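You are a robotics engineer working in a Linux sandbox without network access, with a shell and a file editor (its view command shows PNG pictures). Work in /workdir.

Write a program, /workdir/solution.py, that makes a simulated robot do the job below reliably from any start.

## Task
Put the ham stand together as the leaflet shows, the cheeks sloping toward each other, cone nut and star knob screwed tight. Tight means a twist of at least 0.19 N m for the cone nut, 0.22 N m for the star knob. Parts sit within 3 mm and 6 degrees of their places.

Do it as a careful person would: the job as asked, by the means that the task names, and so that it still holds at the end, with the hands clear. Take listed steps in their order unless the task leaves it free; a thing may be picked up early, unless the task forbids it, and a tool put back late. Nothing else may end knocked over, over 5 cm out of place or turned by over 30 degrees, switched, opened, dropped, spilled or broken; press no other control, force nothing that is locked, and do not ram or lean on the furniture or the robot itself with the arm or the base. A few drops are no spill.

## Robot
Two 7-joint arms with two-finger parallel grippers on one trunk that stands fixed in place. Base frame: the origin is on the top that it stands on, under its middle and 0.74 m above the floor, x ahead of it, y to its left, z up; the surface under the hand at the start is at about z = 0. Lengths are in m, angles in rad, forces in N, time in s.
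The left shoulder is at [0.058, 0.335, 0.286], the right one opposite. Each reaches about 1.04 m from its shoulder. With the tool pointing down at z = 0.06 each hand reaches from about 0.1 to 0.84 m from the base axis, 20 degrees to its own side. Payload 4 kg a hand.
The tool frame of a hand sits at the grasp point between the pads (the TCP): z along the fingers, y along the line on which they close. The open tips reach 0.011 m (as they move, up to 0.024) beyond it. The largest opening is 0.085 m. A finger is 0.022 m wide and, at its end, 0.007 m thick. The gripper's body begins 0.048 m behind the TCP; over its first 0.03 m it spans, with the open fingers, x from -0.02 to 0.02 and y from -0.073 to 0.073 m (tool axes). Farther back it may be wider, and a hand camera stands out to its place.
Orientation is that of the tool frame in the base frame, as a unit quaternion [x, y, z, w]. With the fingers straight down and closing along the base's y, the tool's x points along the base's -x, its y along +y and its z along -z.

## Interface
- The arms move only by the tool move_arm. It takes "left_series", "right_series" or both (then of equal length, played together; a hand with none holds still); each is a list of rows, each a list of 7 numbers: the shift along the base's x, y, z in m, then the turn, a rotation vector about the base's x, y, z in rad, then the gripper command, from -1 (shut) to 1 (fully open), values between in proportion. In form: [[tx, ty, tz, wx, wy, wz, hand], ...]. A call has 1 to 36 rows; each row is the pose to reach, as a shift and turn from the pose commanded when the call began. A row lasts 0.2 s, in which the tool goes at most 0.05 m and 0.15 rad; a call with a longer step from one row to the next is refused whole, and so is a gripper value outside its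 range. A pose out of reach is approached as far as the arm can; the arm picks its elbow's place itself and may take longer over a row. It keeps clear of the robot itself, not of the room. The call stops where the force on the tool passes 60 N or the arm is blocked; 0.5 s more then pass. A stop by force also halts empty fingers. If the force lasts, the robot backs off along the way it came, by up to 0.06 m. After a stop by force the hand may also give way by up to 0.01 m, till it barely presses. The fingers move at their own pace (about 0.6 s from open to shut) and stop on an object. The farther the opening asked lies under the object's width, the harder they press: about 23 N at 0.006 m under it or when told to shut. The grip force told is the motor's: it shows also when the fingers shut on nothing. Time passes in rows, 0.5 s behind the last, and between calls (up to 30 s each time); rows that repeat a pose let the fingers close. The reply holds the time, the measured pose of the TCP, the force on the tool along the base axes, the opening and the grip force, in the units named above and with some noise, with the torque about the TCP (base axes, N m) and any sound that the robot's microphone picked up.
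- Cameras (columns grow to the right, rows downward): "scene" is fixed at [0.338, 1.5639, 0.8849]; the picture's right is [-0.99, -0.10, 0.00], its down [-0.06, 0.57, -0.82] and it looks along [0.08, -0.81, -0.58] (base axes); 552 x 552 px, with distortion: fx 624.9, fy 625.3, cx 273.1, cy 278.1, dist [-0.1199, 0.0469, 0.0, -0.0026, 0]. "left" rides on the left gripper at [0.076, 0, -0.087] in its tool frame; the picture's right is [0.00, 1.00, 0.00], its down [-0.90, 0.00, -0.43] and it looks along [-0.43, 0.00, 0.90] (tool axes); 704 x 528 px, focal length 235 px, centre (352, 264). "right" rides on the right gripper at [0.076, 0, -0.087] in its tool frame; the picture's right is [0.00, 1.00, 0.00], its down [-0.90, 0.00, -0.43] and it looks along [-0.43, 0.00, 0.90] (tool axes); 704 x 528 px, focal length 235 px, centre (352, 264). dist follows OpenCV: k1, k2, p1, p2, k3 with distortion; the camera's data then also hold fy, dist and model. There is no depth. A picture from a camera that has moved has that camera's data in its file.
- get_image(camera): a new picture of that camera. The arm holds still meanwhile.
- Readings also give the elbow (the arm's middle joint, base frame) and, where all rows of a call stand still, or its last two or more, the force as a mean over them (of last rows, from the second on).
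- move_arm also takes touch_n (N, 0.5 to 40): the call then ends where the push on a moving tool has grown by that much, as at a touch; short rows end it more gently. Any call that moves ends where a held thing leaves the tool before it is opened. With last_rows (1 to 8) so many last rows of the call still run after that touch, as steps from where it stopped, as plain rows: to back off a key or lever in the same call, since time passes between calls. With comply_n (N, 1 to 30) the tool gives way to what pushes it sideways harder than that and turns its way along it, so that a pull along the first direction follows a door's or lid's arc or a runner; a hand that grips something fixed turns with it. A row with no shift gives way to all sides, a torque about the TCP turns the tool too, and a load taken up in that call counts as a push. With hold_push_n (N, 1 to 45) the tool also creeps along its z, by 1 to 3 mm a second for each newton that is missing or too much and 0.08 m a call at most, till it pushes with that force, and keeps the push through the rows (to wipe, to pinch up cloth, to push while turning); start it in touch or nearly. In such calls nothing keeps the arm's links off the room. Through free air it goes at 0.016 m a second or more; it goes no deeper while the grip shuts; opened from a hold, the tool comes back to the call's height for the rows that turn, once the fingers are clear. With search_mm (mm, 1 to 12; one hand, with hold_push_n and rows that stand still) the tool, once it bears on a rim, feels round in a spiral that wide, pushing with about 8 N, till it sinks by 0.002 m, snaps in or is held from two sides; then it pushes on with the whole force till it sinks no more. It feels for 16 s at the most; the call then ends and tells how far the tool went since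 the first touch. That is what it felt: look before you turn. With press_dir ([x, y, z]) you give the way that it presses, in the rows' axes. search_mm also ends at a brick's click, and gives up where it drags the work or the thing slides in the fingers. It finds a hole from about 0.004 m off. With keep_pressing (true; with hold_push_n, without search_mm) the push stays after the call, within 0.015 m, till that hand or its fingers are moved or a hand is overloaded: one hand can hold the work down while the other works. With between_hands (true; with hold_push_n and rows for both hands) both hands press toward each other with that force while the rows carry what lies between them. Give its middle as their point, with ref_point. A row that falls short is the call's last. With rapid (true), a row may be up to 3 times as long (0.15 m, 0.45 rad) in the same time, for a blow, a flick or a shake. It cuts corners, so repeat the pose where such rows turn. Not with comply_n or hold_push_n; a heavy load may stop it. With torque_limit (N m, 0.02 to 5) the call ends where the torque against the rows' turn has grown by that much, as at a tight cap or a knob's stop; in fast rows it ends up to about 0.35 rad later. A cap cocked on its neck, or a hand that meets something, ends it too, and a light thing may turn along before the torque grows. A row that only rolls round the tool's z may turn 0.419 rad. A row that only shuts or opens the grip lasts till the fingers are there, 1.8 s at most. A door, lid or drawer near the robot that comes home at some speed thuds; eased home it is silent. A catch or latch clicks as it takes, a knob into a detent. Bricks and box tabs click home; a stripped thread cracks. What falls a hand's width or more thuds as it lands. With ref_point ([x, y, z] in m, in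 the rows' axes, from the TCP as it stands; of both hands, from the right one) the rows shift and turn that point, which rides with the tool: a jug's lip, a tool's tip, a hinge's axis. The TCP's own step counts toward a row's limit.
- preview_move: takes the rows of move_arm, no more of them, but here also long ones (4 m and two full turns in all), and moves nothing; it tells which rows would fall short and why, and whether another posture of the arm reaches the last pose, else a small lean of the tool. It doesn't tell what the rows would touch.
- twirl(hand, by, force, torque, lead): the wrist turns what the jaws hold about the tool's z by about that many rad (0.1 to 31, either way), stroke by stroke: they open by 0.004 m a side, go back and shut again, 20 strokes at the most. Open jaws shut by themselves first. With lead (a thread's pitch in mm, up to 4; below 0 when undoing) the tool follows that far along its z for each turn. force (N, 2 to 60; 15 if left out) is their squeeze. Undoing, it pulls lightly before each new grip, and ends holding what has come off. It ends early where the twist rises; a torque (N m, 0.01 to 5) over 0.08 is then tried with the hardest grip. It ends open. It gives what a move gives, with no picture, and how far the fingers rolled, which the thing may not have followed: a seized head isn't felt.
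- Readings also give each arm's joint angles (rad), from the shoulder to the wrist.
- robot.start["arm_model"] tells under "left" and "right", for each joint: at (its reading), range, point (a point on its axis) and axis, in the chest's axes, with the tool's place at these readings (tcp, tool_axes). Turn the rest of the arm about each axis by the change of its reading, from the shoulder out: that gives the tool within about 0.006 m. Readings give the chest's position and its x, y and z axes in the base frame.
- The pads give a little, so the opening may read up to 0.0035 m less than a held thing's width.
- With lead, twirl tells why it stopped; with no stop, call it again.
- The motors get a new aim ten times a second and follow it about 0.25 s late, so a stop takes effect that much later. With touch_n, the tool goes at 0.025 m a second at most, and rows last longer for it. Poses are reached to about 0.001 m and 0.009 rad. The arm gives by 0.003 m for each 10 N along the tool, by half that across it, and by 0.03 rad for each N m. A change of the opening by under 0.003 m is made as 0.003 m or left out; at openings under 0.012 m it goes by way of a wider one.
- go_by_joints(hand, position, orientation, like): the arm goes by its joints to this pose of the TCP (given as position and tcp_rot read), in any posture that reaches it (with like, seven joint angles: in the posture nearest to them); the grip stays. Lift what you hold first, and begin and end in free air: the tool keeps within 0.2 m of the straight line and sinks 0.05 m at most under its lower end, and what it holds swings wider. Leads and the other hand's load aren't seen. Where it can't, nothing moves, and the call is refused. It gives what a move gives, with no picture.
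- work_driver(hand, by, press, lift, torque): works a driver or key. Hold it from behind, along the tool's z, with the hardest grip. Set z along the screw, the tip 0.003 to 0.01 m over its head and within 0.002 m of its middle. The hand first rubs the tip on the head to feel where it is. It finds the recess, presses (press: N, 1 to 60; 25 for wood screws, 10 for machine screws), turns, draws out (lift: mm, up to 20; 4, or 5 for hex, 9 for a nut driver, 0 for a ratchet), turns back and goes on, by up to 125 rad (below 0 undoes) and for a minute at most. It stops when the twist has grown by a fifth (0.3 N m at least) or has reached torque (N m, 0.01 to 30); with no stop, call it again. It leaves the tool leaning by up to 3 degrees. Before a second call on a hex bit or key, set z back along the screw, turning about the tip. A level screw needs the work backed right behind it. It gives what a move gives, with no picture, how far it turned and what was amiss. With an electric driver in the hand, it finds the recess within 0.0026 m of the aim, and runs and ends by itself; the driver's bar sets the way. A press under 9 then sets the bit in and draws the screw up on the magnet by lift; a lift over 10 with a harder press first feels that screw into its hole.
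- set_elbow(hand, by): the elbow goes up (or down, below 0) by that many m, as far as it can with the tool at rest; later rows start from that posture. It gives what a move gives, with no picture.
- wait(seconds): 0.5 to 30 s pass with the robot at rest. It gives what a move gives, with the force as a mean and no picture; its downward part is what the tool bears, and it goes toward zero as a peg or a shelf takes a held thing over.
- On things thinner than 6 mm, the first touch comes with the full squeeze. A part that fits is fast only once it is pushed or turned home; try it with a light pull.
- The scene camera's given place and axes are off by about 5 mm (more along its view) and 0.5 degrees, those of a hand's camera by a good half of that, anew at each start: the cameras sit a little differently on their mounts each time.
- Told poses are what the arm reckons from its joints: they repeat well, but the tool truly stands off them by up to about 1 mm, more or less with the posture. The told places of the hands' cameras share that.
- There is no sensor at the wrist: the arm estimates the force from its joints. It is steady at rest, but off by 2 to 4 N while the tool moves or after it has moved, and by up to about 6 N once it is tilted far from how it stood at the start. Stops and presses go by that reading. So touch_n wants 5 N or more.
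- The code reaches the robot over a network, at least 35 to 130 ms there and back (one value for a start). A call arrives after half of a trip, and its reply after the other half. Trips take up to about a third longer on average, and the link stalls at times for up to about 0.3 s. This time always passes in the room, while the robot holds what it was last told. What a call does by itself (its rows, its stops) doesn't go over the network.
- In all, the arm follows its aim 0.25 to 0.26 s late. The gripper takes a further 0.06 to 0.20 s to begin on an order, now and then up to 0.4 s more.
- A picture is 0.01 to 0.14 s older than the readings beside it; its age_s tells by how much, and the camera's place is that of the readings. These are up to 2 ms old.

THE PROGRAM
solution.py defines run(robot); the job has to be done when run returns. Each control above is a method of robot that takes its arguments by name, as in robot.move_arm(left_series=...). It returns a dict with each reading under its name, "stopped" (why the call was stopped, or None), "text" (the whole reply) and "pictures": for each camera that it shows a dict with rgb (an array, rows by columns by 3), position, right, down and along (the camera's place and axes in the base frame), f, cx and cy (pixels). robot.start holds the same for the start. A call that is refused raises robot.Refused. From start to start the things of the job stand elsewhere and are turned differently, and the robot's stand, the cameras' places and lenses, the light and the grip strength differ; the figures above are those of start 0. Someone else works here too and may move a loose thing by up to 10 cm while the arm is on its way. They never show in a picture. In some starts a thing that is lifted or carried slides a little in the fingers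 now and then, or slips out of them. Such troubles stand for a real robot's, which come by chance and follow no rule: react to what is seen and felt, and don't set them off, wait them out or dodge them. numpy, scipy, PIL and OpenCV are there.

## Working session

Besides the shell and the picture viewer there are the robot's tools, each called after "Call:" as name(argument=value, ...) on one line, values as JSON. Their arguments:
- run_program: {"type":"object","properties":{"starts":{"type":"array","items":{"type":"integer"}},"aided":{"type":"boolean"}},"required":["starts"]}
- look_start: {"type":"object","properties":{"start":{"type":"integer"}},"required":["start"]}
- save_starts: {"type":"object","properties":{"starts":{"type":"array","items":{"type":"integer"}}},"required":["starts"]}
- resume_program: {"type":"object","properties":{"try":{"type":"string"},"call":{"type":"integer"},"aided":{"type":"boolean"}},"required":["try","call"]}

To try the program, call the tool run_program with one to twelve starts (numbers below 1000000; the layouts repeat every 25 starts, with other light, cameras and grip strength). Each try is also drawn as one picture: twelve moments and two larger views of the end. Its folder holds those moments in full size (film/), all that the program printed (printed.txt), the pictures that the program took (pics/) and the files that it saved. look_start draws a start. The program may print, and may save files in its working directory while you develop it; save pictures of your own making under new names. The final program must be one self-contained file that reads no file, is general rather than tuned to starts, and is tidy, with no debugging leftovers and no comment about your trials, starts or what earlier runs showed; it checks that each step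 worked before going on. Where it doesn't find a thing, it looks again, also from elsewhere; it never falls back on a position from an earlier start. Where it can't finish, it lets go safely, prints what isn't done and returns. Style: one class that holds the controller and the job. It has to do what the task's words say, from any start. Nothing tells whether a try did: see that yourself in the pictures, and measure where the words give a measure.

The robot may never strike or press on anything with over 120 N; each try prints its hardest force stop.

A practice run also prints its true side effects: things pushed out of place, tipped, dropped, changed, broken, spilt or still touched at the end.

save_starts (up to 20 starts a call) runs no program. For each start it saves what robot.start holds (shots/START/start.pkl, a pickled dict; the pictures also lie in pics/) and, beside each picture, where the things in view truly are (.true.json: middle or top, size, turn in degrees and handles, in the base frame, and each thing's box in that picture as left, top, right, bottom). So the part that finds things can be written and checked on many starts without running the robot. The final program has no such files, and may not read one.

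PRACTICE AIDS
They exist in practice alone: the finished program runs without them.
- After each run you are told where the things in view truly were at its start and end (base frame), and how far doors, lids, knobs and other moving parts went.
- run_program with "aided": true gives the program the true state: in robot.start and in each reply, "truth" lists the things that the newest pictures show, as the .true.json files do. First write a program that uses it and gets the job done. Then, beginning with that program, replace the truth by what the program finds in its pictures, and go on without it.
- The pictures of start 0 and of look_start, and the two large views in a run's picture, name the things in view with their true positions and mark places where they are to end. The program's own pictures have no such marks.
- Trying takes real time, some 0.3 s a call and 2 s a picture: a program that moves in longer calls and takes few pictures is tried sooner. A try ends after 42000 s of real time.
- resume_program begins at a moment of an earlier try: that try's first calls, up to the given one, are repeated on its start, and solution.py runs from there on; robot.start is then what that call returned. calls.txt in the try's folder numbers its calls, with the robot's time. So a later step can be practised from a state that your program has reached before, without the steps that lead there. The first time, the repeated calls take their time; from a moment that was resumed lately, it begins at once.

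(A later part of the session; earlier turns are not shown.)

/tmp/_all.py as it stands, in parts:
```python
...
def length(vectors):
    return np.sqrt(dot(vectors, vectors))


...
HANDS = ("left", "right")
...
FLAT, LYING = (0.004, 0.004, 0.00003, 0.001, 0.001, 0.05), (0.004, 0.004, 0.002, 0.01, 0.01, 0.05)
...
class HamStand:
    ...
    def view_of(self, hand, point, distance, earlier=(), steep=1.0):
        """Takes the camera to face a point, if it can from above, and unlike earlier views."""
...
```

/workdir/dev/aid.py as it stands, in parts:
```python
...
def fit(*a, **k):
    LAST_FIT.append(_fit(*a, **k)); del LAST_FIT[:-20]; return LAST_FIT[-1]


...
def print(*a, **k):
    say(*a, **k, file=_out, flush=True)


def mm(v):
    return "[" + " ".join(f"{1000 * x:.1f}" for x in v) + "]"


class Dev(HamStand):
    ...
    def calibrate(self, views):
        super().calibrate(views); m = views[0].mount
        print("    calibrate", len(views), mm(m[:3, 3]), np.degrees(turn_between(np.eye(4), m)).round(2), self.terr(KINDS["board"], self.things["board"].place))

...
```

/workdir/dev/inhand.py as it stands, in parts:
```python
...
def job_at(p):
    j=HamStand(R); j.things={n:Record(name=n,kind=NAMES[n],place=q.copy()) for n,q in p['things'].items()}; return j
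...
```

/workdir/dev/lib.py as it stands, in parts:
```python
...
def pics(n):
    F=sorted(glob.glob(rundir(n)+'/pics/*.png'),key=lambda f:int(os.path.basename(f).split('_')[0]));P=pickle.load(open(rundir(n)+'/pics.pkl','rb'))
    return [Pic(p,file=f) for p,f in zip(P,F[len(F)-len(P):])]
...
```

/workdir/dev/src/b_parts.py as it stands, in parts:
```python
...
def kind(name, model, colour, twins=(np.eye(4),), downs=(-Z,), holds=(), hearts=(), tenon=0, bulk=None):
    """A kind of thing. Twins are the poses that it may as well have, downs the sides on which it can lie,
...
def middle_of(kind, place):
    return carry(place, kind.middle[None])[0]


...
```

```bash
cd /workdir/dev; python3 - <<'E'
from inhand import *
r=(25,127);P=pics(r)
for p in P[:10]: print(p['call'],[(t['centre']) for t in p['truth'] if 'cheek' in t['name']])
print({n:mm(q[:3,3]) for n,q in P[10]['things'].items()})
E
sed -n 1,26p ../runs/025_start127/log.txt | cut -c1-120
```

```text
13 [[0.843, -0.503, 0.039], [0.426, -0.329, 0.039]]
17 [[0.843, -0.503, 0.039], [0.426, -0.329, 0.039]]
20 [[0.843, -0.503, 0.039], [0.426, -0.329, 0.039]]
24 [[0.843, -0.503, 0.039], [0.426, -0.329, 0.039], [0.615, -0.545, 0.013]]
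28 [[0.843, -0.503, 0.039], [0.426, -0.329, 0.039]]
32 [[0.843, -0.503, 0.039], [0.426, -0.329, 0.039]]
40 [[0.843, -0.503, 0.039], [0.426, -0.329, 0.039]]
48 [[0.843, -0.503, 0.039], [0.426, -0.329, 0.039]]
57 [[0.843, -0.503, 0.039], [0.426, -0.329, 0.039]]
65 [[0.843, -0.503, 0.039], [0.426, -0.329, 0.039]]
{'board': '[502.6 -165.9 -2.8]', 'leaflet': '[295.5 -535.3 -0.0]', 'block': '[188.8 -132.2 -0.0]', 'post': '[199.7 55.8 -0.0]', 'arm': '[265.8 -32.3 -0.0]', 'holder': '[614.2 -544.9 -0.0]', 'hoof rest': '[146.4 -98.2 7.2]', 'first cheek': '[426.0 -328.7 -0.5]', 'second cheek': '[426.1 -330.0 -0.5]', 'steel dish': '[657.9 -405.5 -0.0]', 'cone nut': '[777.5 -562.4 13.2]', 'star knob': '[108.8 99.8 -0.0]'}
    seek board v3 r0.80 merit 0.65 err [6.5 6.4 -0.9] tilt 1/0 dyaw -0 <<<BAD #0 4.1s
    calibrate 6 [-8.6 -4.1 -1.3] [-0.53  0.82 -1.24] err [-3.4 5.2 -0.7] tilt 1/0 dyaw 1
    seek leaflet v6 r0.60 merit 0.44 err [10.1 8.9 -5.1] tilt 0/0 dyaw 1 #1 2.2s
    track leaflet 0.51/13 moved [-0.4 -0.5 4.6] [-0.3 -0.2 -0. ] err [9.3 9.0 -0.5] tilt 0/0 dyaw 1 #2
    seek block v6 r0.80 merit 0.61 err [-3.0 -2.7 -0.5] tilt 0/0 dyaw 1 #3 2.6s
    track block 0.58/13 moved [0.9 -0.4 0.5] [ 0.1 -0.4  0. ] err [-2.2 -3.2 -0.0] tilt 0/0 dyaw 1 #4
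    seek holder v6 r0.80 merit 0.42 err [-9.0 -0.8 2.9] tilt 0/0 dyaw 1 <<<BAD #5 3.8s
    seek post v6 r0.80 merit 0.54 err [-6.2 -1.8 0.3] tilt 1/0 dyaw -1 #6 4.8s
    track post 0.48/13 moved [2.0 1.6 -0.3] [ 0.6 -0.6 -1.4] err [-5.3 -1.2 -0.0] tilt 0/0 dyaw -2 #7
    seek arm v6 r0.80 merit 0.52 err [-9.9 1.3 -3.9] tilt 0/0 dyaw 1 <<<BAD #8 6.1s
    track arm 0.47/13 moved [-0.3 -0.6 3.9] [ 0. -0.  0.] err [-10.2 0.7 -0.0] tilt 0/0 dyaw 1 <<<BAD #9
    seek hoof rest v6 r0.80 merit 0.30 err [-9.4 -2.0 -2.5] tilt 0/0 dyaw 0 <<<BAD #10 10.5s
    seek first cheek v6 r0.80 merit 0.41 err [2.5 4.3 2.1] tilt 0/0 dyaw 2 #11 10.5s
    seek second cheek v6 r0.80 merit 0.38 err [-10.4 7.3 -3.6] tilt 0/0 dyaw 1 <<<BAD #12 8.5s
    seek steel dish v6 r0.80 merit 0.34 err [-11.7 -1.1 -4.8] tilt 0/0 dyaw 0 <<<BAD #13 9.2s
    seek cone nut v6 r0.80 merit 0.40 err [2.8 -32.6 -0.7] tilt 90/90 dyaw 0 <<<BAD #14 7.0s
    seek star knob v6 r0.80 merit 0.27 err [-154.6 -136.6 5.3] tilt 67/0 dyaw 0 <<<BAD #15 10.3s
    calibrate 9 [-4.4 -2.4 -3.3] [ 0.33 -0.19 -0.14] err [0.5 -0.1 -0.8] tilt 1/0 dyaw 0
    seek holder v9 r0.80 merit 0.93 err [0.5 -0.5 -3.0] tilt 0/0 dyaw -0 #16 9.3s
    track holder 0.57/13 moved [-1.3 0.6 3.0] [ 0.1  0.  -0.6] err [-0.8 0.1 -0.0] tilt 0/0 dyaw -1 #17
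    seek hoof rest v9 r0.80 merit 0.53 err [0.2 -0.2 -2.6] tilt 0/0 dyaw -1 #18 6.7s
    track hoof rest 0.72/1 moved [0.1 0.0 -0.2] [-0.  -0.1 -0.1] err [0.2 -0.2 -2.8] tilt 0/0 dyaw -1 #19
    seek first cheek v9 r0.80 merit 0.87 err [-0.1 -0.1 -2.5] tilt 0/0 dyaw 0 #20 3.2s
    track first cheek 0.72/1 moved [-0.0 0.2 2.3] [-0.2  0.1 -0. ] err [0.0 0.3 -0.3] tilt 0/0 dyaw 0 #21
    seek second cheek v9 r0.80 merit 0.62 err [0.4 0.7 -1.8] tilt 0/0 dyaw -0 #22 4.7s
    track second cheek 0.71/13 moved [-0.3 -1.8 1.5] [-0.   0.  -0.5] err [0.1 -1.0 -0.3] tilt 0/0 dyaw -1 #23
```

```bash
cd /workdir/dev; cat > cal.py <<'E'
from inhand import *
for d in sorted(glob.glob('/workdir/runs/02[45]*')):
    r=(int(d.split('/')[-1][:3]),int(d.split('start')[1]))
    if r[1]==128: continue
    P=pics(r);k=[i for i,p in enumerate(P) if len(p['things'])==1 and 'board' in p['things']][:6];sv=[P[i] for i in k];h=sv[0]['camera']
    final=P[-1]['mount'] if P[-1]['camera']==h else None
    t=[t for p in sv for t in p['truth'] if 'board' in t['name']][0];out=[]
    j=job_at(sv[0]);M={x:np.eye(4) for x in HANDS};V=[view_of(q,M) for q in sv];b=j.things['board']
    e0=mm(middle_of(b.kind,b.place)-t['centre'])
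    for it in range(3):
        j.calibrate(V);s=fit(b.kind.model,b.place,V,LYING,reaches=(2,))[1]
        out.append(f"{s:.2f} {length(middle_of(b.kind,b.place)-t['centre'])*1000:.1f}")
    print(r,e0,*out,mm(M[h][:3,3]),mm(final[:3,3]) if final is not None else '',sep=' | ')
E
python3 cal.py
```

```text
(24, 107) | [4.1 -2.2 -6.6] | 0.86 5.5 | 0.86 5.0 | 0.86 4.6 | [1.0 0.0 7.5] | [0.9 1.3 2.4]
(24, 111) | [2.4 -1.7 -1.2] | 0.85 0.9 | 0.85 0.8 | 0.85 0.8 | [-0.1 -0.3 1.1] | [-0.2 -0.3 1.4]
(24, 115) | [2.0 1.9 0.1] | 0.83 2.1 | 0.83 2.2 | 0.83 2.2 | [-2.2 1.6 -4.6] | [-2.2 1.7 -3.6]
(24, 122) | [2.3 0.4 -1.8] | 0.89 1.8 | 0.89 2.0 | 0.89 2.0 | [0.8 0.4 -1.4] | [0.9 0.1 -2.6]
(24, 124) | [0.5 3.6 -2.0] | 0.89 0.6 | 0.90 1.2 | 0.90 1.4 | [1.0 -1.1 1.8] | [1.4 -1.3 1.4]
(24, 125) | [1.5 -0.7 5.5] | 0.85 5.4 | 0.86 4.6 | 0.87 3.8 | [-0.8 -1.8 0.2] | [-1.9 -1.5 2.7]
(24, 129) | [2.4 -0.6 0.4] | 0.89 1.7 | 0.90 1.7 | 0.90 1.7 | [2.4 -2.4 4.0] | [1.3 -2.1 3.1]
(24, 146) | [1.5 -1.9 -1.0] | 0.87 1.6 | 0.88 2.0 | 0.88 2.2 | [0.6 -0.2 -6.4] | [0.6 -0.5 -6.9]
(25, 126) | [6.9 0.0 -4.5] | 0.81 3.7 | 0.82 2.9 | 0.82 2.2 | [0.8 1.9 2.7] | [0.9 1.8 0.9]
(25, 127) | [6.5 6.4 -0.9] | 0.53 6.3 | 0.80 1.2 | 0.81 1.3 | [-4.0 -2.1 -3.1] | 
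(25, 131) | [2.0 0.4 1.2] | 0.87 1.2 | 0.87 1.0 | 0.87 0.9 | [-2.1 -1.6 2.2] | [-2.0 -1.4 2.1]
(25, 133) | [-1.1 1.2 3.6] | 0.91 1.2 | 0.91 1.2 | 0.91 1.3 | [-0.6 1.0 0.5] | [-0.6 1.3 -0.2]
(25, 134) | [-2.9 2.5 -6.7] | 0.84 6.1 | 0.85 5.6 | 0.86 5.1 | [3.8 -4.7 3.3] | [3.7 -1.2 -3.3]
(25, 135) | [-1.4 -2.3 1.2] | 0.91 1.5 | 0.91 1.7 | 0.91 1.8 | [0.4 -0.2 -3.2] | [0.3 0.0 -2.8]
(25, 136) | [2.3 5.4 -1.5] | 0.88 0.5 | 0.88 0.8 | 0.89 0.8 | [-2.2 2.4 5.7] | [-1.7 2.2 5.6]
(25, 139) | [0.9 -1.9 -2.9] | 0.90 1.2 | 0.90 1.1 | 0.90 1.1 | [-2.0 3.4 -4.2] | [-1.0 3.5 -4.6]
(25, 145) | [-2.6 1.0 0.8] | 0.84 1.7 | 0.84 1.4 | 0.84 1.3 | [-2.1 1.5 -2.3] | [-1.9 1.9 -2.8]
(25, 171) | [3.6 -3.1 2.4] | 0.88 1.1 | 0.88 1.0 | 0.88 1.0 | [-0.8 -1.5 -0.6] | [-0.2 -1.0 -1.0]
```

```bash
cd /workdir; ls; wc -l dev/src/*; cat dev/build.sh
```

```text
dev
pics
runs
shots
solution.py
start0
v
  118 dev/src/a_geometry.py
  178 dev/src/b_parts.py
  156 dev/src/c_vision.py
  187 dev/src/c_visionb.py
  154 dev/src/d_motion.py
  198 dev/src/e_control.py
  251 dev/src/f_finding.py
  119 dev/src/g_planning.py
  314 dev/src/h_job.py
 1675 total
#!/bin/bash
# build.sh [extra dev files...] : concatenates the sources (and dev add-ons) into solution.py
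cd /workdir; cat dev/src/*.py "$@" > solution.py; python3 -c "import ast;ast.parse(open('/workdir/solution.py').read())" && wc -l solution.py
```

```bash
cd /workdir/dev; cat src/f_finding.py; cat cal.py
```

```text
    # ------------------------------------------------------------ looking

    def view_from(self, camera):
        """A camera's newest picture as a view, which knows what the robot hides in it."""
        view = make_view(self.state["pictures"][camera])
        view.mount, view.aim = self.mounts[camera], None
        view.screens = [(np.eye(4), MAST, 0)] + [(np.eye(4), self.arm_solids(hand), 0) for hand in HANDS if hand != camera]
        view.held = {load.thing.name: load.thing.place for load in self.loads.values() if load}
        if camera in HANDS:
            view.screens += [(self.tool(camera), hand_screens(self.opening(camera)), 0.7 * MM),
                             (pose(self.shoulders[camera] * (1, 1, 0)), COLUMN, 0)]
        return view

    def look(self, camera):
        self.order("get_image", camera=camera)
        return self.view_from(camera)

    def among(self, views, thing, searching=False):
        """Views in which the other known things hide what stands behind them, and a look-alike hides itself too."""
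        found = []
        for view in views:
            others = [(view.held.get(other.name, other.place), other.kind.model,
                       0.006 if thing and other.kind is thing.kind else 0.0005)
                      for other in self.things.values() if other is not thing]
            found.append(Record(**{**vars(view), "screens": view.screens + others}))
            if searching:
                found[-1].depth = depth_map(found[-1])
                if not view.cues:
                    read_cues(view)
        return found

    def viewpoints(self, hand, point, distance):
        """Tool poses from which the hand's camera faces a point, and what each one costs."""
        lean, bearing, roll, farther = np.reshape(np.meshgrid(
            (0, 0.3, 0.6), np.arange(8) * np.pi / 4, np.arange(12) * np.pi / 6, (1, 1.2, 1.5, 2)), (4, -1))
        tools = spin(bearing) @ spin(lean, Y) @ spin(roll - bearing) @ spin(np.pi, X)
        eyes = tools @ CAMERA
        tools[:, :3, 3] = point - distance * farther[:, None] * eyes[:, :3, 2] - eyes[:, :3, 3]
        gaps, slack = self.room(hand, tools, self.body(hand), self.obstacles(hand))
        costs = np.where((gaps > 0.025) & (slack > 0.1), 4 * (farther - 1) + 1 - slack.clip(None, 1), np.inf)
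        others = [(thing.place, thing.kind.bulk, 0.01) for thing in self.things.values()
                  if length((middle_of(thing.kind, thing.place) - point)[:2]) > 0.03]
        costs += 3 * hidden((tools @ CAMERA)[:, :3, 3], point + 0.02 * Z, others)
        return tools, costs + 0.15 * length(turn_between(self.tool(hand), tools))

    def view_of(self, hand, point, distance, earlier=(), steep=1.0):
        """Takes the camera to face a point, if it can from above, and unlike earlier views."""
        tools, costs = self.viewpoints(hand, point, distance)
        eyes = tools @ CAMERA
        costs += 3 * steep * eyes[:, 2, 2]
        alike = [view.told for view in earlier if view.aim is not None and length(view.aim - point) < 0.1]
        if alike:
            costs -= np.min([4 * length(eyes[:, :3, 2] - told[:3, 2]).clip(0, 0.6)
                             + 0.3 * length(turn_between(told, eyes)) for told in alike], axis=0)
        for choice in np.argsort(costs)[:4]:
            if np.isfinite(costs[choice]) and self.travel(hand, tools[choice]):
                break
        view = self.look(hand)
        view.aim = point
        return view

    def least_seen(self, views, centre, radius):
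        """The spot on the table, about a centre, that is most worth another look."""
        spots = centre * (1, 1, 0) + radius * np.reshape(np.mgrid[-1:1:25j, -1:1:25j, 0:1], (3, -1)).T
        spots += np.outer(self.ground(spots) + 0.02, Z)
        need = np.exp(-2 * (length((spots - centre)[:, :2]) / radius) ** 2) * (spots[:, 0] > -0.1)
        need *= clearance(spots[:, None], 0, [obstacle(thing.place, thing.kind.bulk) for thing in self.things.values()]) > 0
        for view in self.among(views, None):
            local = carry(inverse(eye_of(view)), spots)
            shown = project(view, local)[1] & ~hidden(spots, eye_of(view)[:3, 3], view.screens)
            need *= np.exp(-view.focal * shown / length(local) / 400)
        need = ndimage.gaussian_filter(need.reshape(25, 25), 1.5).ravel()
        for view in views:
            if view.aim is not None:
                need *= length(spots - view.aim).clip(0, 0.15)
        return spots[need.argmax()]

    def calibrate(self, views):
        """Finds how a camera sits on its hand, from views of the board taken from several sides."""
        board = self.things["board"]
        place = fit(board.kind.model, board.place, self.among(views, board), (0.01, 0.01, 0.001, 0, 0, 0.05),
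                    reaches=(14, 10, 8, 6, 4, 3, 2, 2, 2, 2), calibrate=True)[0]
        self.note(board, settle(board.kind, variants(board.kind, place[None]), self.among(views, board, True), LYING)[0])

    def take_turn(self, hand):
        """Makes a hand the working one. On its first turn it calibrates its camera."""
        if hand != self.working:
            self.require(self.park(HANDS[hand == "left"]), "the idle hand can't make way")
            self.working = hand
        if hand not in self.calibrated:
            views = []
            for _ in range(6):
                views.append(self.view_of(hand, self.things["board"].place[:3, 3] + 0.04 * Z, 0.25, views, 0))
            self.calibrate(views)
            self.calibrated.add(hand)

    def nearer_hand(self, point):
        return min(HANDS, key=lambda hand: length((point - self.shoulders[hand])[:2]) - 0.3 * (hand == self.working))

    # ------------------------------------------------------------ finding things

    def note(self, thing, place):
        """Notes where a thing is; what has been built goes along with the board."""
        if thing.kind.name == "board":
            for part in self.built.values():
                part.place = place @ inverse(thing.place) @ part.place
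        thing.place = place
        self.things[thing.name] = thing

    def ground(self, spots):
        """How high a part would lie at these spots: on the table, the board, a block or the stand's arm."""
        heights = np.zeros(len(spots))
        for thing in self.things.values():
            if thing.name in ("board", "block", "holder") or thing is self.built.get("arm"):
                corner, frame = thing.kind.model.solids[0].max(axis=0), thing.place
                over = (np.abs((spots - frame[:3, 3])[:, :2] @ frame[:2, :2]) < corner[:2]).all(axis=1)
                heights[over] = np.maximum(heights[over], frame[2, 3] + corner[2])
        return heights

    def scatter(self, kind, spots, tumbled):
        """Guesses of how a thing lies at these spots: on one of its sides, or if it has tumbled, leaning on something."""
        count, chance = len(spots), self.chance
        rests = chance.integers(len(kind.rests), size=count)
        places = spin(chance.uniform(0, 2 * np.pi, count)) @ kind.rests[rests]
        heights = self.ground(spots) * bool(kind.grips)
        heights -= kind.tenon * ((heights > 0) & (rests == 0) & (chance.uniform(size=count) < 0.7))
        if tumbled:
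            places = pose(turn=chance.normal(size=(count, 3)) * 0.35) @ places
            low = carry(places, kind.outline[::len(kind.outline) // 40 + 1])[..., 2].min(axis=1)
            heights = chance.uniform(0, heights + 0.01) - low
        return pose(spots + np.outer(heights, Z)) @ places

    def seek(self, thing, views, centre, radius, tumbled=False):
        """The place within a radius at which the views show a thing best, and the merit of that place."""
        kind, views, chance = thing.kind, self.among(views, thing, True), self.chance
        count, size = int(3000 + 50000 * radius), 0.004 + 0.1 * min(kind.radius, 0.12)
        spots = centre * (1, 1, 0) + radius * np.sqrt(chance.uniform(size=(count, 1))) * (
            spin(chance.uniform(0, 2 * np.pi, count))[:, :3, 0])
        spots = np.vstack([centre * (1, 1, 0), spots[on_table(spots, kind.radius + 0.03, views) | (self.ground(spots) > 0)]])
        spots = spots[np.argsort(-likeness(kind, self.scatter(kind, spots, tumbled), views, 2 * size, 12))]
        spots = spots[np.sort(np.unique((spots / size).round(), axis=0, return_index=True)[1])[:500]]
        spots = np.resize(spots, (10000, 3)) + chance.normal(size=(10000, 3)) * (size, size, 0)
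        places = climb(kind, self.scatter(kind, spots, tumbled), views, np.array([1, 1, *[tumbled] * 3, 1]), chance)
        return settle(kind, variants(kind, places), views, LOOSE if tumbled else LYING)

    def survey(self):
        """Finds the board, then the other things round it, from above anything that may stand on the table."""
        board, middle = Record(name="board", kind=KINDS["board"]), np.array([0.45, 0, 0])
        views = [self.view_from(camera) for camera in self.state["pictures"]]
        for hand in HANDS:
            self.wake(hand)
        for _ in range(8):
            place, merit = self.seek(board, views, middle, 0.8)
            if merit > LIKELY:
                break
            spot = self.least_seen(views, middle, 0.7)
            views.append(self.view_of(self.nearer_hand(spot), spot, 0.42, views))
        self.require(merit > LIKELY, "the board was not found")
        self.note(board, place)
        hand = self.nearer_hand(place[:3, 3])
        self.park(HANDS[hand == "left"])
        self.working = hand

        missing = [Record(name=name, kind=KINDS[name]) for name in ("leaflet", "block", "holder")]
        missing += [Record(name=step.name, kind=step.kind) for step in sorted(STEPS, key=lambda step: -step.kind.radius)]
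        views = []
        while missing and len(views) < 18:
            for _ in range(3 if views else 6):
                views.append(self.view_of(hand, self.least_seen(views, board.place[:3, 3], 0.55), 0.4, views))
            self.calibrate(views)
            for thing in missing:
                place, merit = self.seek(thing, views, board.place[:3, 3], 0.6 if thing.name == "leaflet" else 0.8)
                if merit > LIKELY:
                    self.note(thing, place)
                    self.track(thing, views)
            missing = [thing for thing in missing if thing.name not in self.things]
        lost = [thing.name for thing in missing if thing.kind.grips]
        self.require(not lost, "not found: " + ", ".join(lost))
        self.unseen = []

    def track(self, thing, views):
        """Corrects a thing's place from some views. Tells whether they confirm it."""
        raised = thing.name == "board" or thing.kind.grips and self.ground(middle_of(thing.kind, thing.place)[None])[0]
        flat = None if raised else laid_flat(thing.kind, thing.place)
        place, freedom = (thing.place, LYING) if flat is None else (flat, FLAT)
        views, found = self.among(views, thing), []
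        for shift in MM * np.vstack([(0, 0, 0), ring(3.5, 0, 5), ring(7, 0, 7)]):
            fitted, support = fit(thing.kind.model, pose(shift) @ place, views, freedom)
            found.append((support - 10 * length((fitted - place)[:3, 3]), fitted))
            if found[-1][0] > 0.62:
                break
        support, place = max(found, key=lambda each: each[0])
        if support > LIKELY:
            self.note(thing, place)
        return support > LIKELY

    def regain(self, thing, views, spread, freedom, pivot, earlier=()):
        """The best place for a thing that may have slid or turned a little about a pivot, and its merit."""
        kind, views, guess = thing.kind, self.among(views, thing, True), thing.place
        for share in (1, 0.6, 0.3, 0.15):
            slips = self.chance.normal(size=(1500, 6)) * np.linspace(0, share, 1500)[:, None] ** 0.5 * spread
            twists = kind.round * share * self.chance.uniform(-0.55, 0.55, 1500)
            tried = pivot @ pose(slips[:, :3], slips[:, 3:]) @ inverse(pivot) @ guess @ spin(twists)
            guess = tried[likeness(kind, tried, views, 0.003 * share).argmax()]
        turned = pivot @ pose(turn=np.outer((0.35, -0.35), spread[3:])) @ inverse(pivot) @ thing.place
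        return settle(kind, [thing.place, *earlier, guess, *turned], views, freedom, pivot, [thing.place, *earlier])

    def search(self, thing, views, radius):
        """The best place for a thing and its merit: about where it was, or else upset or moved by up to a radius."""
        centre = middle_of(thing.kind, thing.place)
        place, merit = self.regain(thing, views, NUDGED, LYING, pose(centre))
        ways = [lambda: self.seek(thing, views, centre, radius)]
        if thing.kind.grips:
            ways += [lambda: self.regain(thing, views, UPSET, LOOSE, pose(centre)),
                     lambda: self.seek(thing, views, centre, radius, True)]
        for way in ways:
            if merit < SURE:
                other, its_merit = way()
                its_merit -= 0.06 * length(upper_side(thing.kind, other) - Z)
                if its_merit > merit + 0.03:
                    place, merit = other, its_merit
        return place, merit

    def locate(self, thing):
        """Looks closely at a thing, and if it is not where it should be, further and further round. Returns the close views."""
        kind, views = thing.kind, []
        centre = aim = middle_of(kind, thing.place)
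        reach = 0.12 + kind.radius
        self.unseen = [obstacle(pose(centre * (1, 1, 0)), hulls([lathe((reach / MM, 0), (reach / MM, kind.height / MM))]))]
        try:
            for radius in np.linspace(0.12, 0.75, 10):
                target = self.least_seen(views, centre, radius) if aim is None else aim
                hand = self.nearer_hand(target)
                self.take_turn(hand)
                if not self.loads[hand]:
                    self.set_jaws(hand, FULL_OPENING)
                for _ in range(1 if aim is None else 2):
                    views.append(self.view_of(hand, target, 0.3 if aim is None else 0.17 + 0.8 * kind.radius, views))
                place, merit = self.search(thing, views, radius)
                middle = middle_of(kind, place)
                close = aim is not None and length((middle - aim)[:2]) < 0.05
                if merit > LIKELY and close:
                    self.note(thing, place)
                    self.track(thing, views[-2:])
                    return views[-2:]
                aim = middle if merit > 0.7 * LIKELY and not close else None
            raise LookupError(f"the {thing.name} was not found")
        finally:
            self.unseen = []

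from inhand import *
for d in sorted(glob.glob('/workdir/runs/02[45]*')):
    r=(int(d.split('/')[-1][:3]),int(d.split('start')[1]))
    if r[1]==128: continue
    P=pics(r);k=[i for i,p in enumerate(P) if len(p['things'])==1 and 'board' in p['things']][:6];sv=[P[i] for i in k];h=sv[0]['camera']
    final=P[-1]['mount'] if P[-1]['camera']==h else None
    t=[t for p in sv for t in p['truth'] if 'board' in t['name']][0];out=[]
    j=job_at(sv[0]);M={x:np.eye(4) for x in HANDS};V=[view_of(q,M) for q in sv];b=j.things['board']
    e0=mm(middle_of(b.kind,b.place)-t['centre'])
    for it in range(3):
        j.calibrate(V);s=fit(b.kind.model,b.place,V,LYING,reaches=(2,))[1]
        out.append(f"{s:.2f} {length(middle_of(b.kind,b.place)-t['centre'])*1000:.1f}")
    print(r,e0,*out,mm(M[h][:3,3]),mm(final[:3,3]) if final is not None else '',sep=' | ')
```

```bash
cd /workdir/dev; cat src/h_job.py
```

```text
    # ------------------------------------------------------------ taking and putting down

    def pick(self, thing, plan):
        """Takes a thing and lifts it clear."""
        hand, grip = plan.hand, plan.grip
        self.require(np.isfinite(plan.cost), f"no hand can get at the {thing.name}")
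        self.take_turn(hand)
        self.threads.pop(thing.name, None)
        thing.place = expected = thing.place @ plan.twin
        self.tried_grips.append(expected @ grip.tool)
        self.set_jaws(hand, max(grip.opening, 0.06))
        self.require(self.travel(hand, expected @ grip.tool @ pose(-STAND_OFF * Z)), f"the {thing.name} is out of reach")
        seen = self.track(thing, [self.look(hand)])
        shift, turn, _ = misfit(thing.kind, thing.place, expected)
        self.require(seen and length(shift) < 0.012 and turn < 0.2, f"the {thing.name} is not where it was seen")
        tool = thing.place @ grip.tool
        self.set_jaws(hand, grip.opening)
        self.glide(hand, tool @ pose(-0.06 * Z))
        self.require(not self.glide(hand, tool, touch_n=10), f"the way to the {thing.name} is blocked")
        self.set_jaws(hand, 0)
        self.require(abs(self.opening(hand) - grip.width) < 0.005 or grip.cost > REGRIP_COST, f"the grip missed the {thing.name}")
        self.loads[hand] = Record(thing=thing, width=self.opening(hand) + 0.001, place=inverse(grip.held), grip=grip)
        self.glide(hand, pose(0.045 * Z) @ tool, 0.008, rest=1)

    def measure_load(self, hand):
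        """Measures how the thing lies in the fingers now. Returns the view."""
        load, view = self.loads[hand], self.look(hand)
        self.require(self.opening(hand) > load.width - 0.006, f"the {load.thing.name} has slid in the fingers")
        as_taken = self.tool(hand) @ inverse(load.grip.held)
        place, merit = self.regain(load.thing, [view], SLIDING, GRIPPED, self.tool(hand), [as_taken])
        self.require(merit > DOUBTFUL, f"the {load.thing.name} can't be made out in the fingers")
        load.place, load.thing.place = inverse(self.tool(hand)) @ place, place
        view.held[load.thing.name] = place
        return view

    def grip_now(self, hand):
        load = self.loads[hand]
        return Record(held=inverse(load.place), width=load.width, cost=0.0)

    def handiest(self, hand, places, costs):
        """Among places for the carried thing, the one that is cheapest when the way there is counted too."""
        self.require(np.isfinite(costs).any(), f"there is no way to put the {self.loads[hand].thing.name} there")
        best = np.argsort(costs)[:24]
        tools = (self.tool(hand), *places[best] @ inverse(self.loads[hand].place))
        polar = np.array([to_polar(self.shoulders[hand], tool) for tool in tools])
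        return best[np.argmin(costs[best] + 0.5 * polar_span(polar[1:] - polar[0]))]

    def let_go(self, hand):
        """Opens the fingers a little and draws the hand back along them."""
        self.loads[hand] = None
        self.set_jaws(hand, max(self.jaws[hand], self.opening(hand) + RELEASE))
        self.glide(hand, self.tool(hand) @ pose(-STAND_OFF * Z), 0.01, rest=1)

    def lower(self, hand, depth):
        """Lets the hand sink till what it carries touches. Tells whether it did."""
        return bool(self.nudge(hand, -depth * Z, 0.002, touch_n=6))

    def set_down(self, hand, step):
        """Lays the carried thing on the table: in the way that is best for the next grip, or else tipped on to another side."""
        load, thing = self.loads[hand], self.loads[hand].thing
        stops, rest, _ = self.stops(thing, step)
        rest = rest.clip(None, 70) - rest.min(initial=70)
        for tip, cost in ((0.6, 30), (-0.6, 30), (0, 35)):
            tipped = spin(tip, self.tool(hand)[:3, 0]) @ pose(-middle_of(thing.kind, thing.place)) @ thing.place
            tipped = pose(-lowest(thing.kind, tipped) * Z) @ tipped
            others = [pose(spot) @ turn @ tipped for spot in self.free_spots(thing) for turn in folds(12)]
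            stops, rest = np.vstack([stops, others]), np.append(rest, np.full(len(others), cost))
        costs = self.grip_costs(hand, thing, [self.grip_now(hand)], stops, True)[..., 0] + rest[:, None]
        stops = (stops[:, None] @ thing.kind.twins).reshape(-1, 4, 4)
        stop = stops[self.handiest(hand, stops, costs.ravel())]
        hover = pose(0.03 * Z) @ stop
        self.require(self.travel(hand, hover @ inverse(load.place)), "the way to a free spot is blocked")
        with contextlib.suppress(RuntimeError):
            self.measure_load(hand)
        if apart(thing.place, hover) > 0.005:
            self.travel(hand, hover @ inverse(load.place))
        self.lower(hand, lowest(thing.kind, thing.place) + 0.004)
        self.let_go(hand)

    # ------------------------------------------------------------ putting parts together

    def vantage(self, hand, tool, mouth):
        """A pose beside the given one, from which the camera sees the mouth of a seat past the carried thing."""
        load = self.loads[hand]
        shifts = MM * lathe((0, 25), (20, 20), (40, 20), (60, 20), count=8)
        tools = pose(shifts) @ tool
        gaps, slack = self.room(hand, tools, self.body(hand), self.obstacles(hand))
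        covered = [hidden(mouth + MM * lathe((10, 0), (22, 0), count=12), (each @ CAMERA)[:3, 3],
                          [(each @ load.place, load.thing.kind.model, 0.002), (each, hand_screens(load.width), 0.002)]).mean()
                   for each in tools]
        return tools[np.argmin(covered + 6 * length(shifts) + 2 * (gaps < 0.006) + 2 * (slack < 0.05))]

    def line_up(self, hand, step):
        """Brings the carried thing right over its seat, after seeing both in one picture. Returns the seat."""
        load, thing, parent = self.loads[hand], self.loads[hand].thing, self.things[step.parent]
        lift = pose((step.travel + HOVER) * Z)
        for _ in range(4):
            costs = self.seat_costs(hand, thing, [self.grip_now(hand)], step)[:, 0]
            twin = thing.kind.twins[self.handiest(hand, self.seat(step) @ thing.kind.twins, costs)]
            planned = lift @ self.seat(step) @ twin @ inverse(load.place)
            self.require(self.travel(hand, self.vantage(hand, planned, carry(self.seat(step), step.mouth[None]))),
                         f"the {thing.name} can't be carried to its place")
            self.require(self.track(parent, [self.measure_load(hand)]), f"the {parent.name} is not where it was")
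            seat, measured = self.seat(step) @ twin, load.place
            seat = seat @ spin(thing.kind.round * turn_between(seat, thing.place)[2])
            if apart(lift @ seat @ inverse(measured), planned) < 0.008:
                self.glide(hand, lift @ seat @ inverse(measured), 0.008, rest=1)
                self.measure_load(hand)
                if length(load.place[:3, 3] - measured[:3, 3]) < 0.002:
                    load.place = measured
                    return seat
        raise RuntimeError(f"the {thing.name} doesn't stay still in the fingers")

    def tap(self, hand, seat, spot):
        """Lowers the carried thing till it touches, at a spot beside its seat. Returns where it came to rest."""
        load = self.loads[hand]
        height = (load.thing.place - seat)[2, 3]
        self.glide(hand, pose(spot + height * Z) @ seat @ inverse(load.place), rest=1)
        aside = (load.thing.place - seat)[:3, 3] * (1, 1, 0)
        self.lower(hand, height + 0.005)
        return aside, (load.thing.place - seat)[2, 3]

    def feel_in(self, hand, step, seat):
        """Taps the carried thing down where its seat most likely is, then beside that, till it goes in.

        The jaws centre a thing between them, so the doubt is greatest along their faces.
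        """
        grid = MM * np.reshape(np.mgrid[-4:4:25j, -7:7:43j, 0:1], (3, -1)).T
        jaws = spin(heading(self.tool(hand)[:3, 1]))
        spots, belief = carry(jaws, grid), 1 / (1 + length(grid / (0.0013, 0.0019, 1)) ** 2) ** 2
        catches = np.exp(-(length(grid[:, None] - grid) / CATCH) ** 4)
        misses, drop = [], 0.0015 if step.thread else 0.004
        for count in range(24):
            beside = step.thread and not count
            aside, height = self.tap(hand, seat, 0.007 * jaws[:3, 0] if beside else spots[np.argmax(catches @ belief)])
            if not beside and (height < step.rim - 0.008 or misses and height < np.median(misses) - drop):
                return
            self.require(count or height < step.travel + 0.007, f"the {step.name} touches something above its seat")
            misses.append(height)
            belief *= 1 - 0.9 * np.exp(-(length(spots - aside) / CATCH) ** 4)
            self.nudge(hand, max(0.005, step.rim + 0.002 - height) * Z)
        raise RuntimeError(f"the {step.name} doesn't go in")

    def insert(self, hand, step):
        """Puts the carried thing into its seat and lets go once it is seen there.

        A screwed part is let go as soon as it has dropped on to its thread: lifted again, it would take its bolt along.
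        """
        thing = self.loads[hand].thing
        seat = self.line_up(hand, step)
        self.feel_in(hand, step, seat)
        if step.thread:
            self.threads[step.name] = "started"
        else:
            if (thing.place - seat)[2, 3] > 0.002:
                self.nudge(hand, -((thing.place - seat)[2, 3] + 0.004) * Z, 0.001, touch_n=12)
            with contextlib.suppress(RuntimeError):
                self.measure_load(hand)
            shift, turn = misfit(thing.kind, thing.place, seat)[:2]
            self.require(length(shift[:2]) < 0.008 and turn < 0.25 and shift[2] < step.rim - 0.004,
                         f"the {thing.name} did not go in")
        self.let_go(hand)

    def tighten(self, thing, step, plan):
        """Grips a screwed part from above and turns it till the twist has risen."""
        hand, parent = plan.hand, self.things[step.parent]
        tool = inverse(parent.place) @ plan.tool
        self.take_turn(hand)
        self.set_jaws(hand, 0.06)
        self.require(self.travel(hand, parent.place @ tool @ pose(-0.05 * Z)), f"the {thing.name} is out of reach")
        self.require(self.track(parent, [self.look(hand)]), f"the {parent.name} is not where it was")
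        self.set_jaws(hand, plan.grip.opening)
        self.require(not self.glide(hand, parent.place @ tool, touch_n=10), f"the way to the {thing.name} is blocked")
        self.threads[step.name] = "started"
        self.threads[step.name] = "tight" if self.twirl(hand, step.thread, plan.height) else "turned in vain"
        self.let_go(hand)

    def twirl(self, hand, thread, height):
        """Screws what is between the fingers down by its height. Tells whether the twist rose well over what makes it tight.

        A rise counts once it is felt again, or once the fingers have rolled for more than the thread's length.
        """
        start, rolled, rises, least = self.tool(hand)[:3, 3], 0.0, 0, thread.tight + 0.04
        for call in range(11):
            self.order("twirl", hand=hand, by=8, lead=thread.pitch, force=60 if rises else 20,
                       torque=thread.firm if call < 9 else least)
            self.jaws[hand] = self.opening(hand)
            self.require(self.opening(hand) > 0.02, "the fingers came off the part")
            slipped = re.search(r"at about ([\d.]+) N m", self.state["text"])
            rises += "rose to the torque" in self.state["text"] or bool(slipped and float(slipped[1]) >= least)
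            rolled += self.state["fingers rolled"]
            if rises + (rolled > 45) >= 2:
                return True
            sunk = min(height, thread.pitch * MM * rolled / (2 * np.pi))
            self.nudge(hand, start - sunk * Z - self.tool(hand)[:3, 3], rest=1)
        return False

    # ------------------------------------------------------------ the job

    def inspect(self, thing, step):
        """Finds a thing. Tells whether it is in line with its seat, and whether it is down in that too."""
        parent, views = self.things[step.parent], self.locate(thing)
        if length(misfit(thing.kind, thing.place, self.seat(step))[0]) < 0.04 and not self.track(parent, views):
            self.locate(parent)
        shift, turn, twin = misfit(thing.kind, thing.place, self.seat(step))
        thing.place = thing.place @ inverse(twin)
        leeway = 2.5 if step.thread or step.name in self.built else 1
        in_line = length(shift[:2]) < 0.003 * leeway and turn < 0.1 * leeway and shift[2] < step.rim + 0.003
        return in_line, in_line and shift[2] < (0.0045 if step.name in self.built else 0.0027)

    def review(self, doubted=()):
        """Looks over the work, and finds anew what is doubted and whatever is no longer where it was."""
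        board = self.things["board"]
        self.set_jaws(self.working, FULL_OPENING)
        view = self.view_of(self.working, board.place[:3, 3], 0.42)

        def gone(thing, least):
            views = self.among([view], thing, True)
            return thing.name in doubted or likeness(thing.kind, thing.place[None], views, 0.002, benefit=1) < least

        if gone(board, 0.8):
            self.locate(board)
        for step in STEPS:
            if gone(self.things[step.name], PLAIN) and not self.inspect(self.things[step.name], step)[1]:
                self.built.pop(step.name, None)

    def recover(self, step):
        """Frees the working hand after a trouble: it lays down what it carries and draws back."""
        hand = self.working
        with contextlib.suppress(RuntimeError):
            if self.loads[hand]:
                self.glide(hand, pose(0.04 * Z) @ self.tool(hand), 0.008, rest=1)
                with contextlib.suppress(RuntimeError):
                    self.measure_load(hand)
                return self.set_down(hand, step)
        if self.loads[hand]:
            self.lower(hand, 0.3)
        self.let_go(hand)

    def shift(self, thing, step, plan):
        """Moves a thing to a free spot on the table."""
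        self.pick(thing, plan)
        with contextlib.suppress(RuntimeError):
            self.measure_load(plan.hand)
        self.set_down(plan.hand, step)

    def clear_way(self, thing, step, planner):
        """Moves aside the loose part that keeps the hands from a thing."""
        loose = [other for other in STEPS if other is not step and other.name not in self.built]
        for other in sorted(loose, key=lambda other: length((self.things[other.name].place - thing.place)[:2, 3]))[:3]:
            blocker = self.things.pop(other.name)
            helps = np.isfinite(planner(thing, step).cost)
            self.things[other.name] = blocker
            if helps:
                self.locate(blocker)
                self.shift(blocker, other, self.plan(blocker, other))
                return self.locate(blocker)
        raise RuntimeError(f"no hand can get at the {thing.name}")

    def advance(self, step):
        """Looks how far a step has got, and does what comes next in it."""
        thing = self.things[step.name]
        in_line, down = self.inspect(thing, step)
        if down and (not step.thread or self.threads.get(step.name) == "tight"):
            seat = self.seat(step)
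            thing.place = seat @ spin(thing.kind.round * turn_between(seat, thing.place)[2])
            self.built[step.name] = thing
            return self.review()
        on_thread = step.thread and (down or in_line and self.threads.get(step.name) != "turned in vain")
        planner = self.plan_turning if on_thread else self.plan
        plan = planner(thing, step)
        if not np.isfinite(plan.cost):
            self.clear_way(thing, step, planner)
        elif on_thread:
            self.tighten(thing, step, plan)
        elif plan.direct:
            self.pick(thing, plan)
            self.measure_load(plan.hand)
            self.insert(plan.hand, step)
        else:
            self.shift(thing, step, plan)

    def assemble(self):
        """Works at the first step of the leaflet that is not done, till all are."""
        troubles = (RuntimeError, LookupError, self.robot.Refused)
        tries = {step.name: 18 for step in STEPS}
        while step := next((step for step in STEPS if step.name not in self.built), None):
            self.require(tries[step.name] > 0, f"the {step.name} could not be put in its place")
            tries[step.name] -= 1
            try:
                self.advance(step)
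            except troubles as trouble:
                print(f"{step.name}: {trouble}; trying again")
                tries[step.name] -= 6 * isinstance(trouble, LookupError)
                with contextlib.suppress(*troubles):
                    self.recover(step)
                    self.review(("board", step.parent))

    def work(self):
        try:
            self.survey()
            self.assemble()
        except (RuntimeError, LookupError, self.robot.Refused) as trouble:
            print(f"Stopped: {trouble}")
        for hand in HANDS:
            with contextlib.suppress(RuntimeError, self.robot.Refused):
                self.park(hand)
        missing = [step.name for step in STEPS if step.name not in self.built]
        print("Not done: " + ", ".join(missing) if missing else "The ham stand is put together.")


def run(robot):
    HamStand(robot).work()
```

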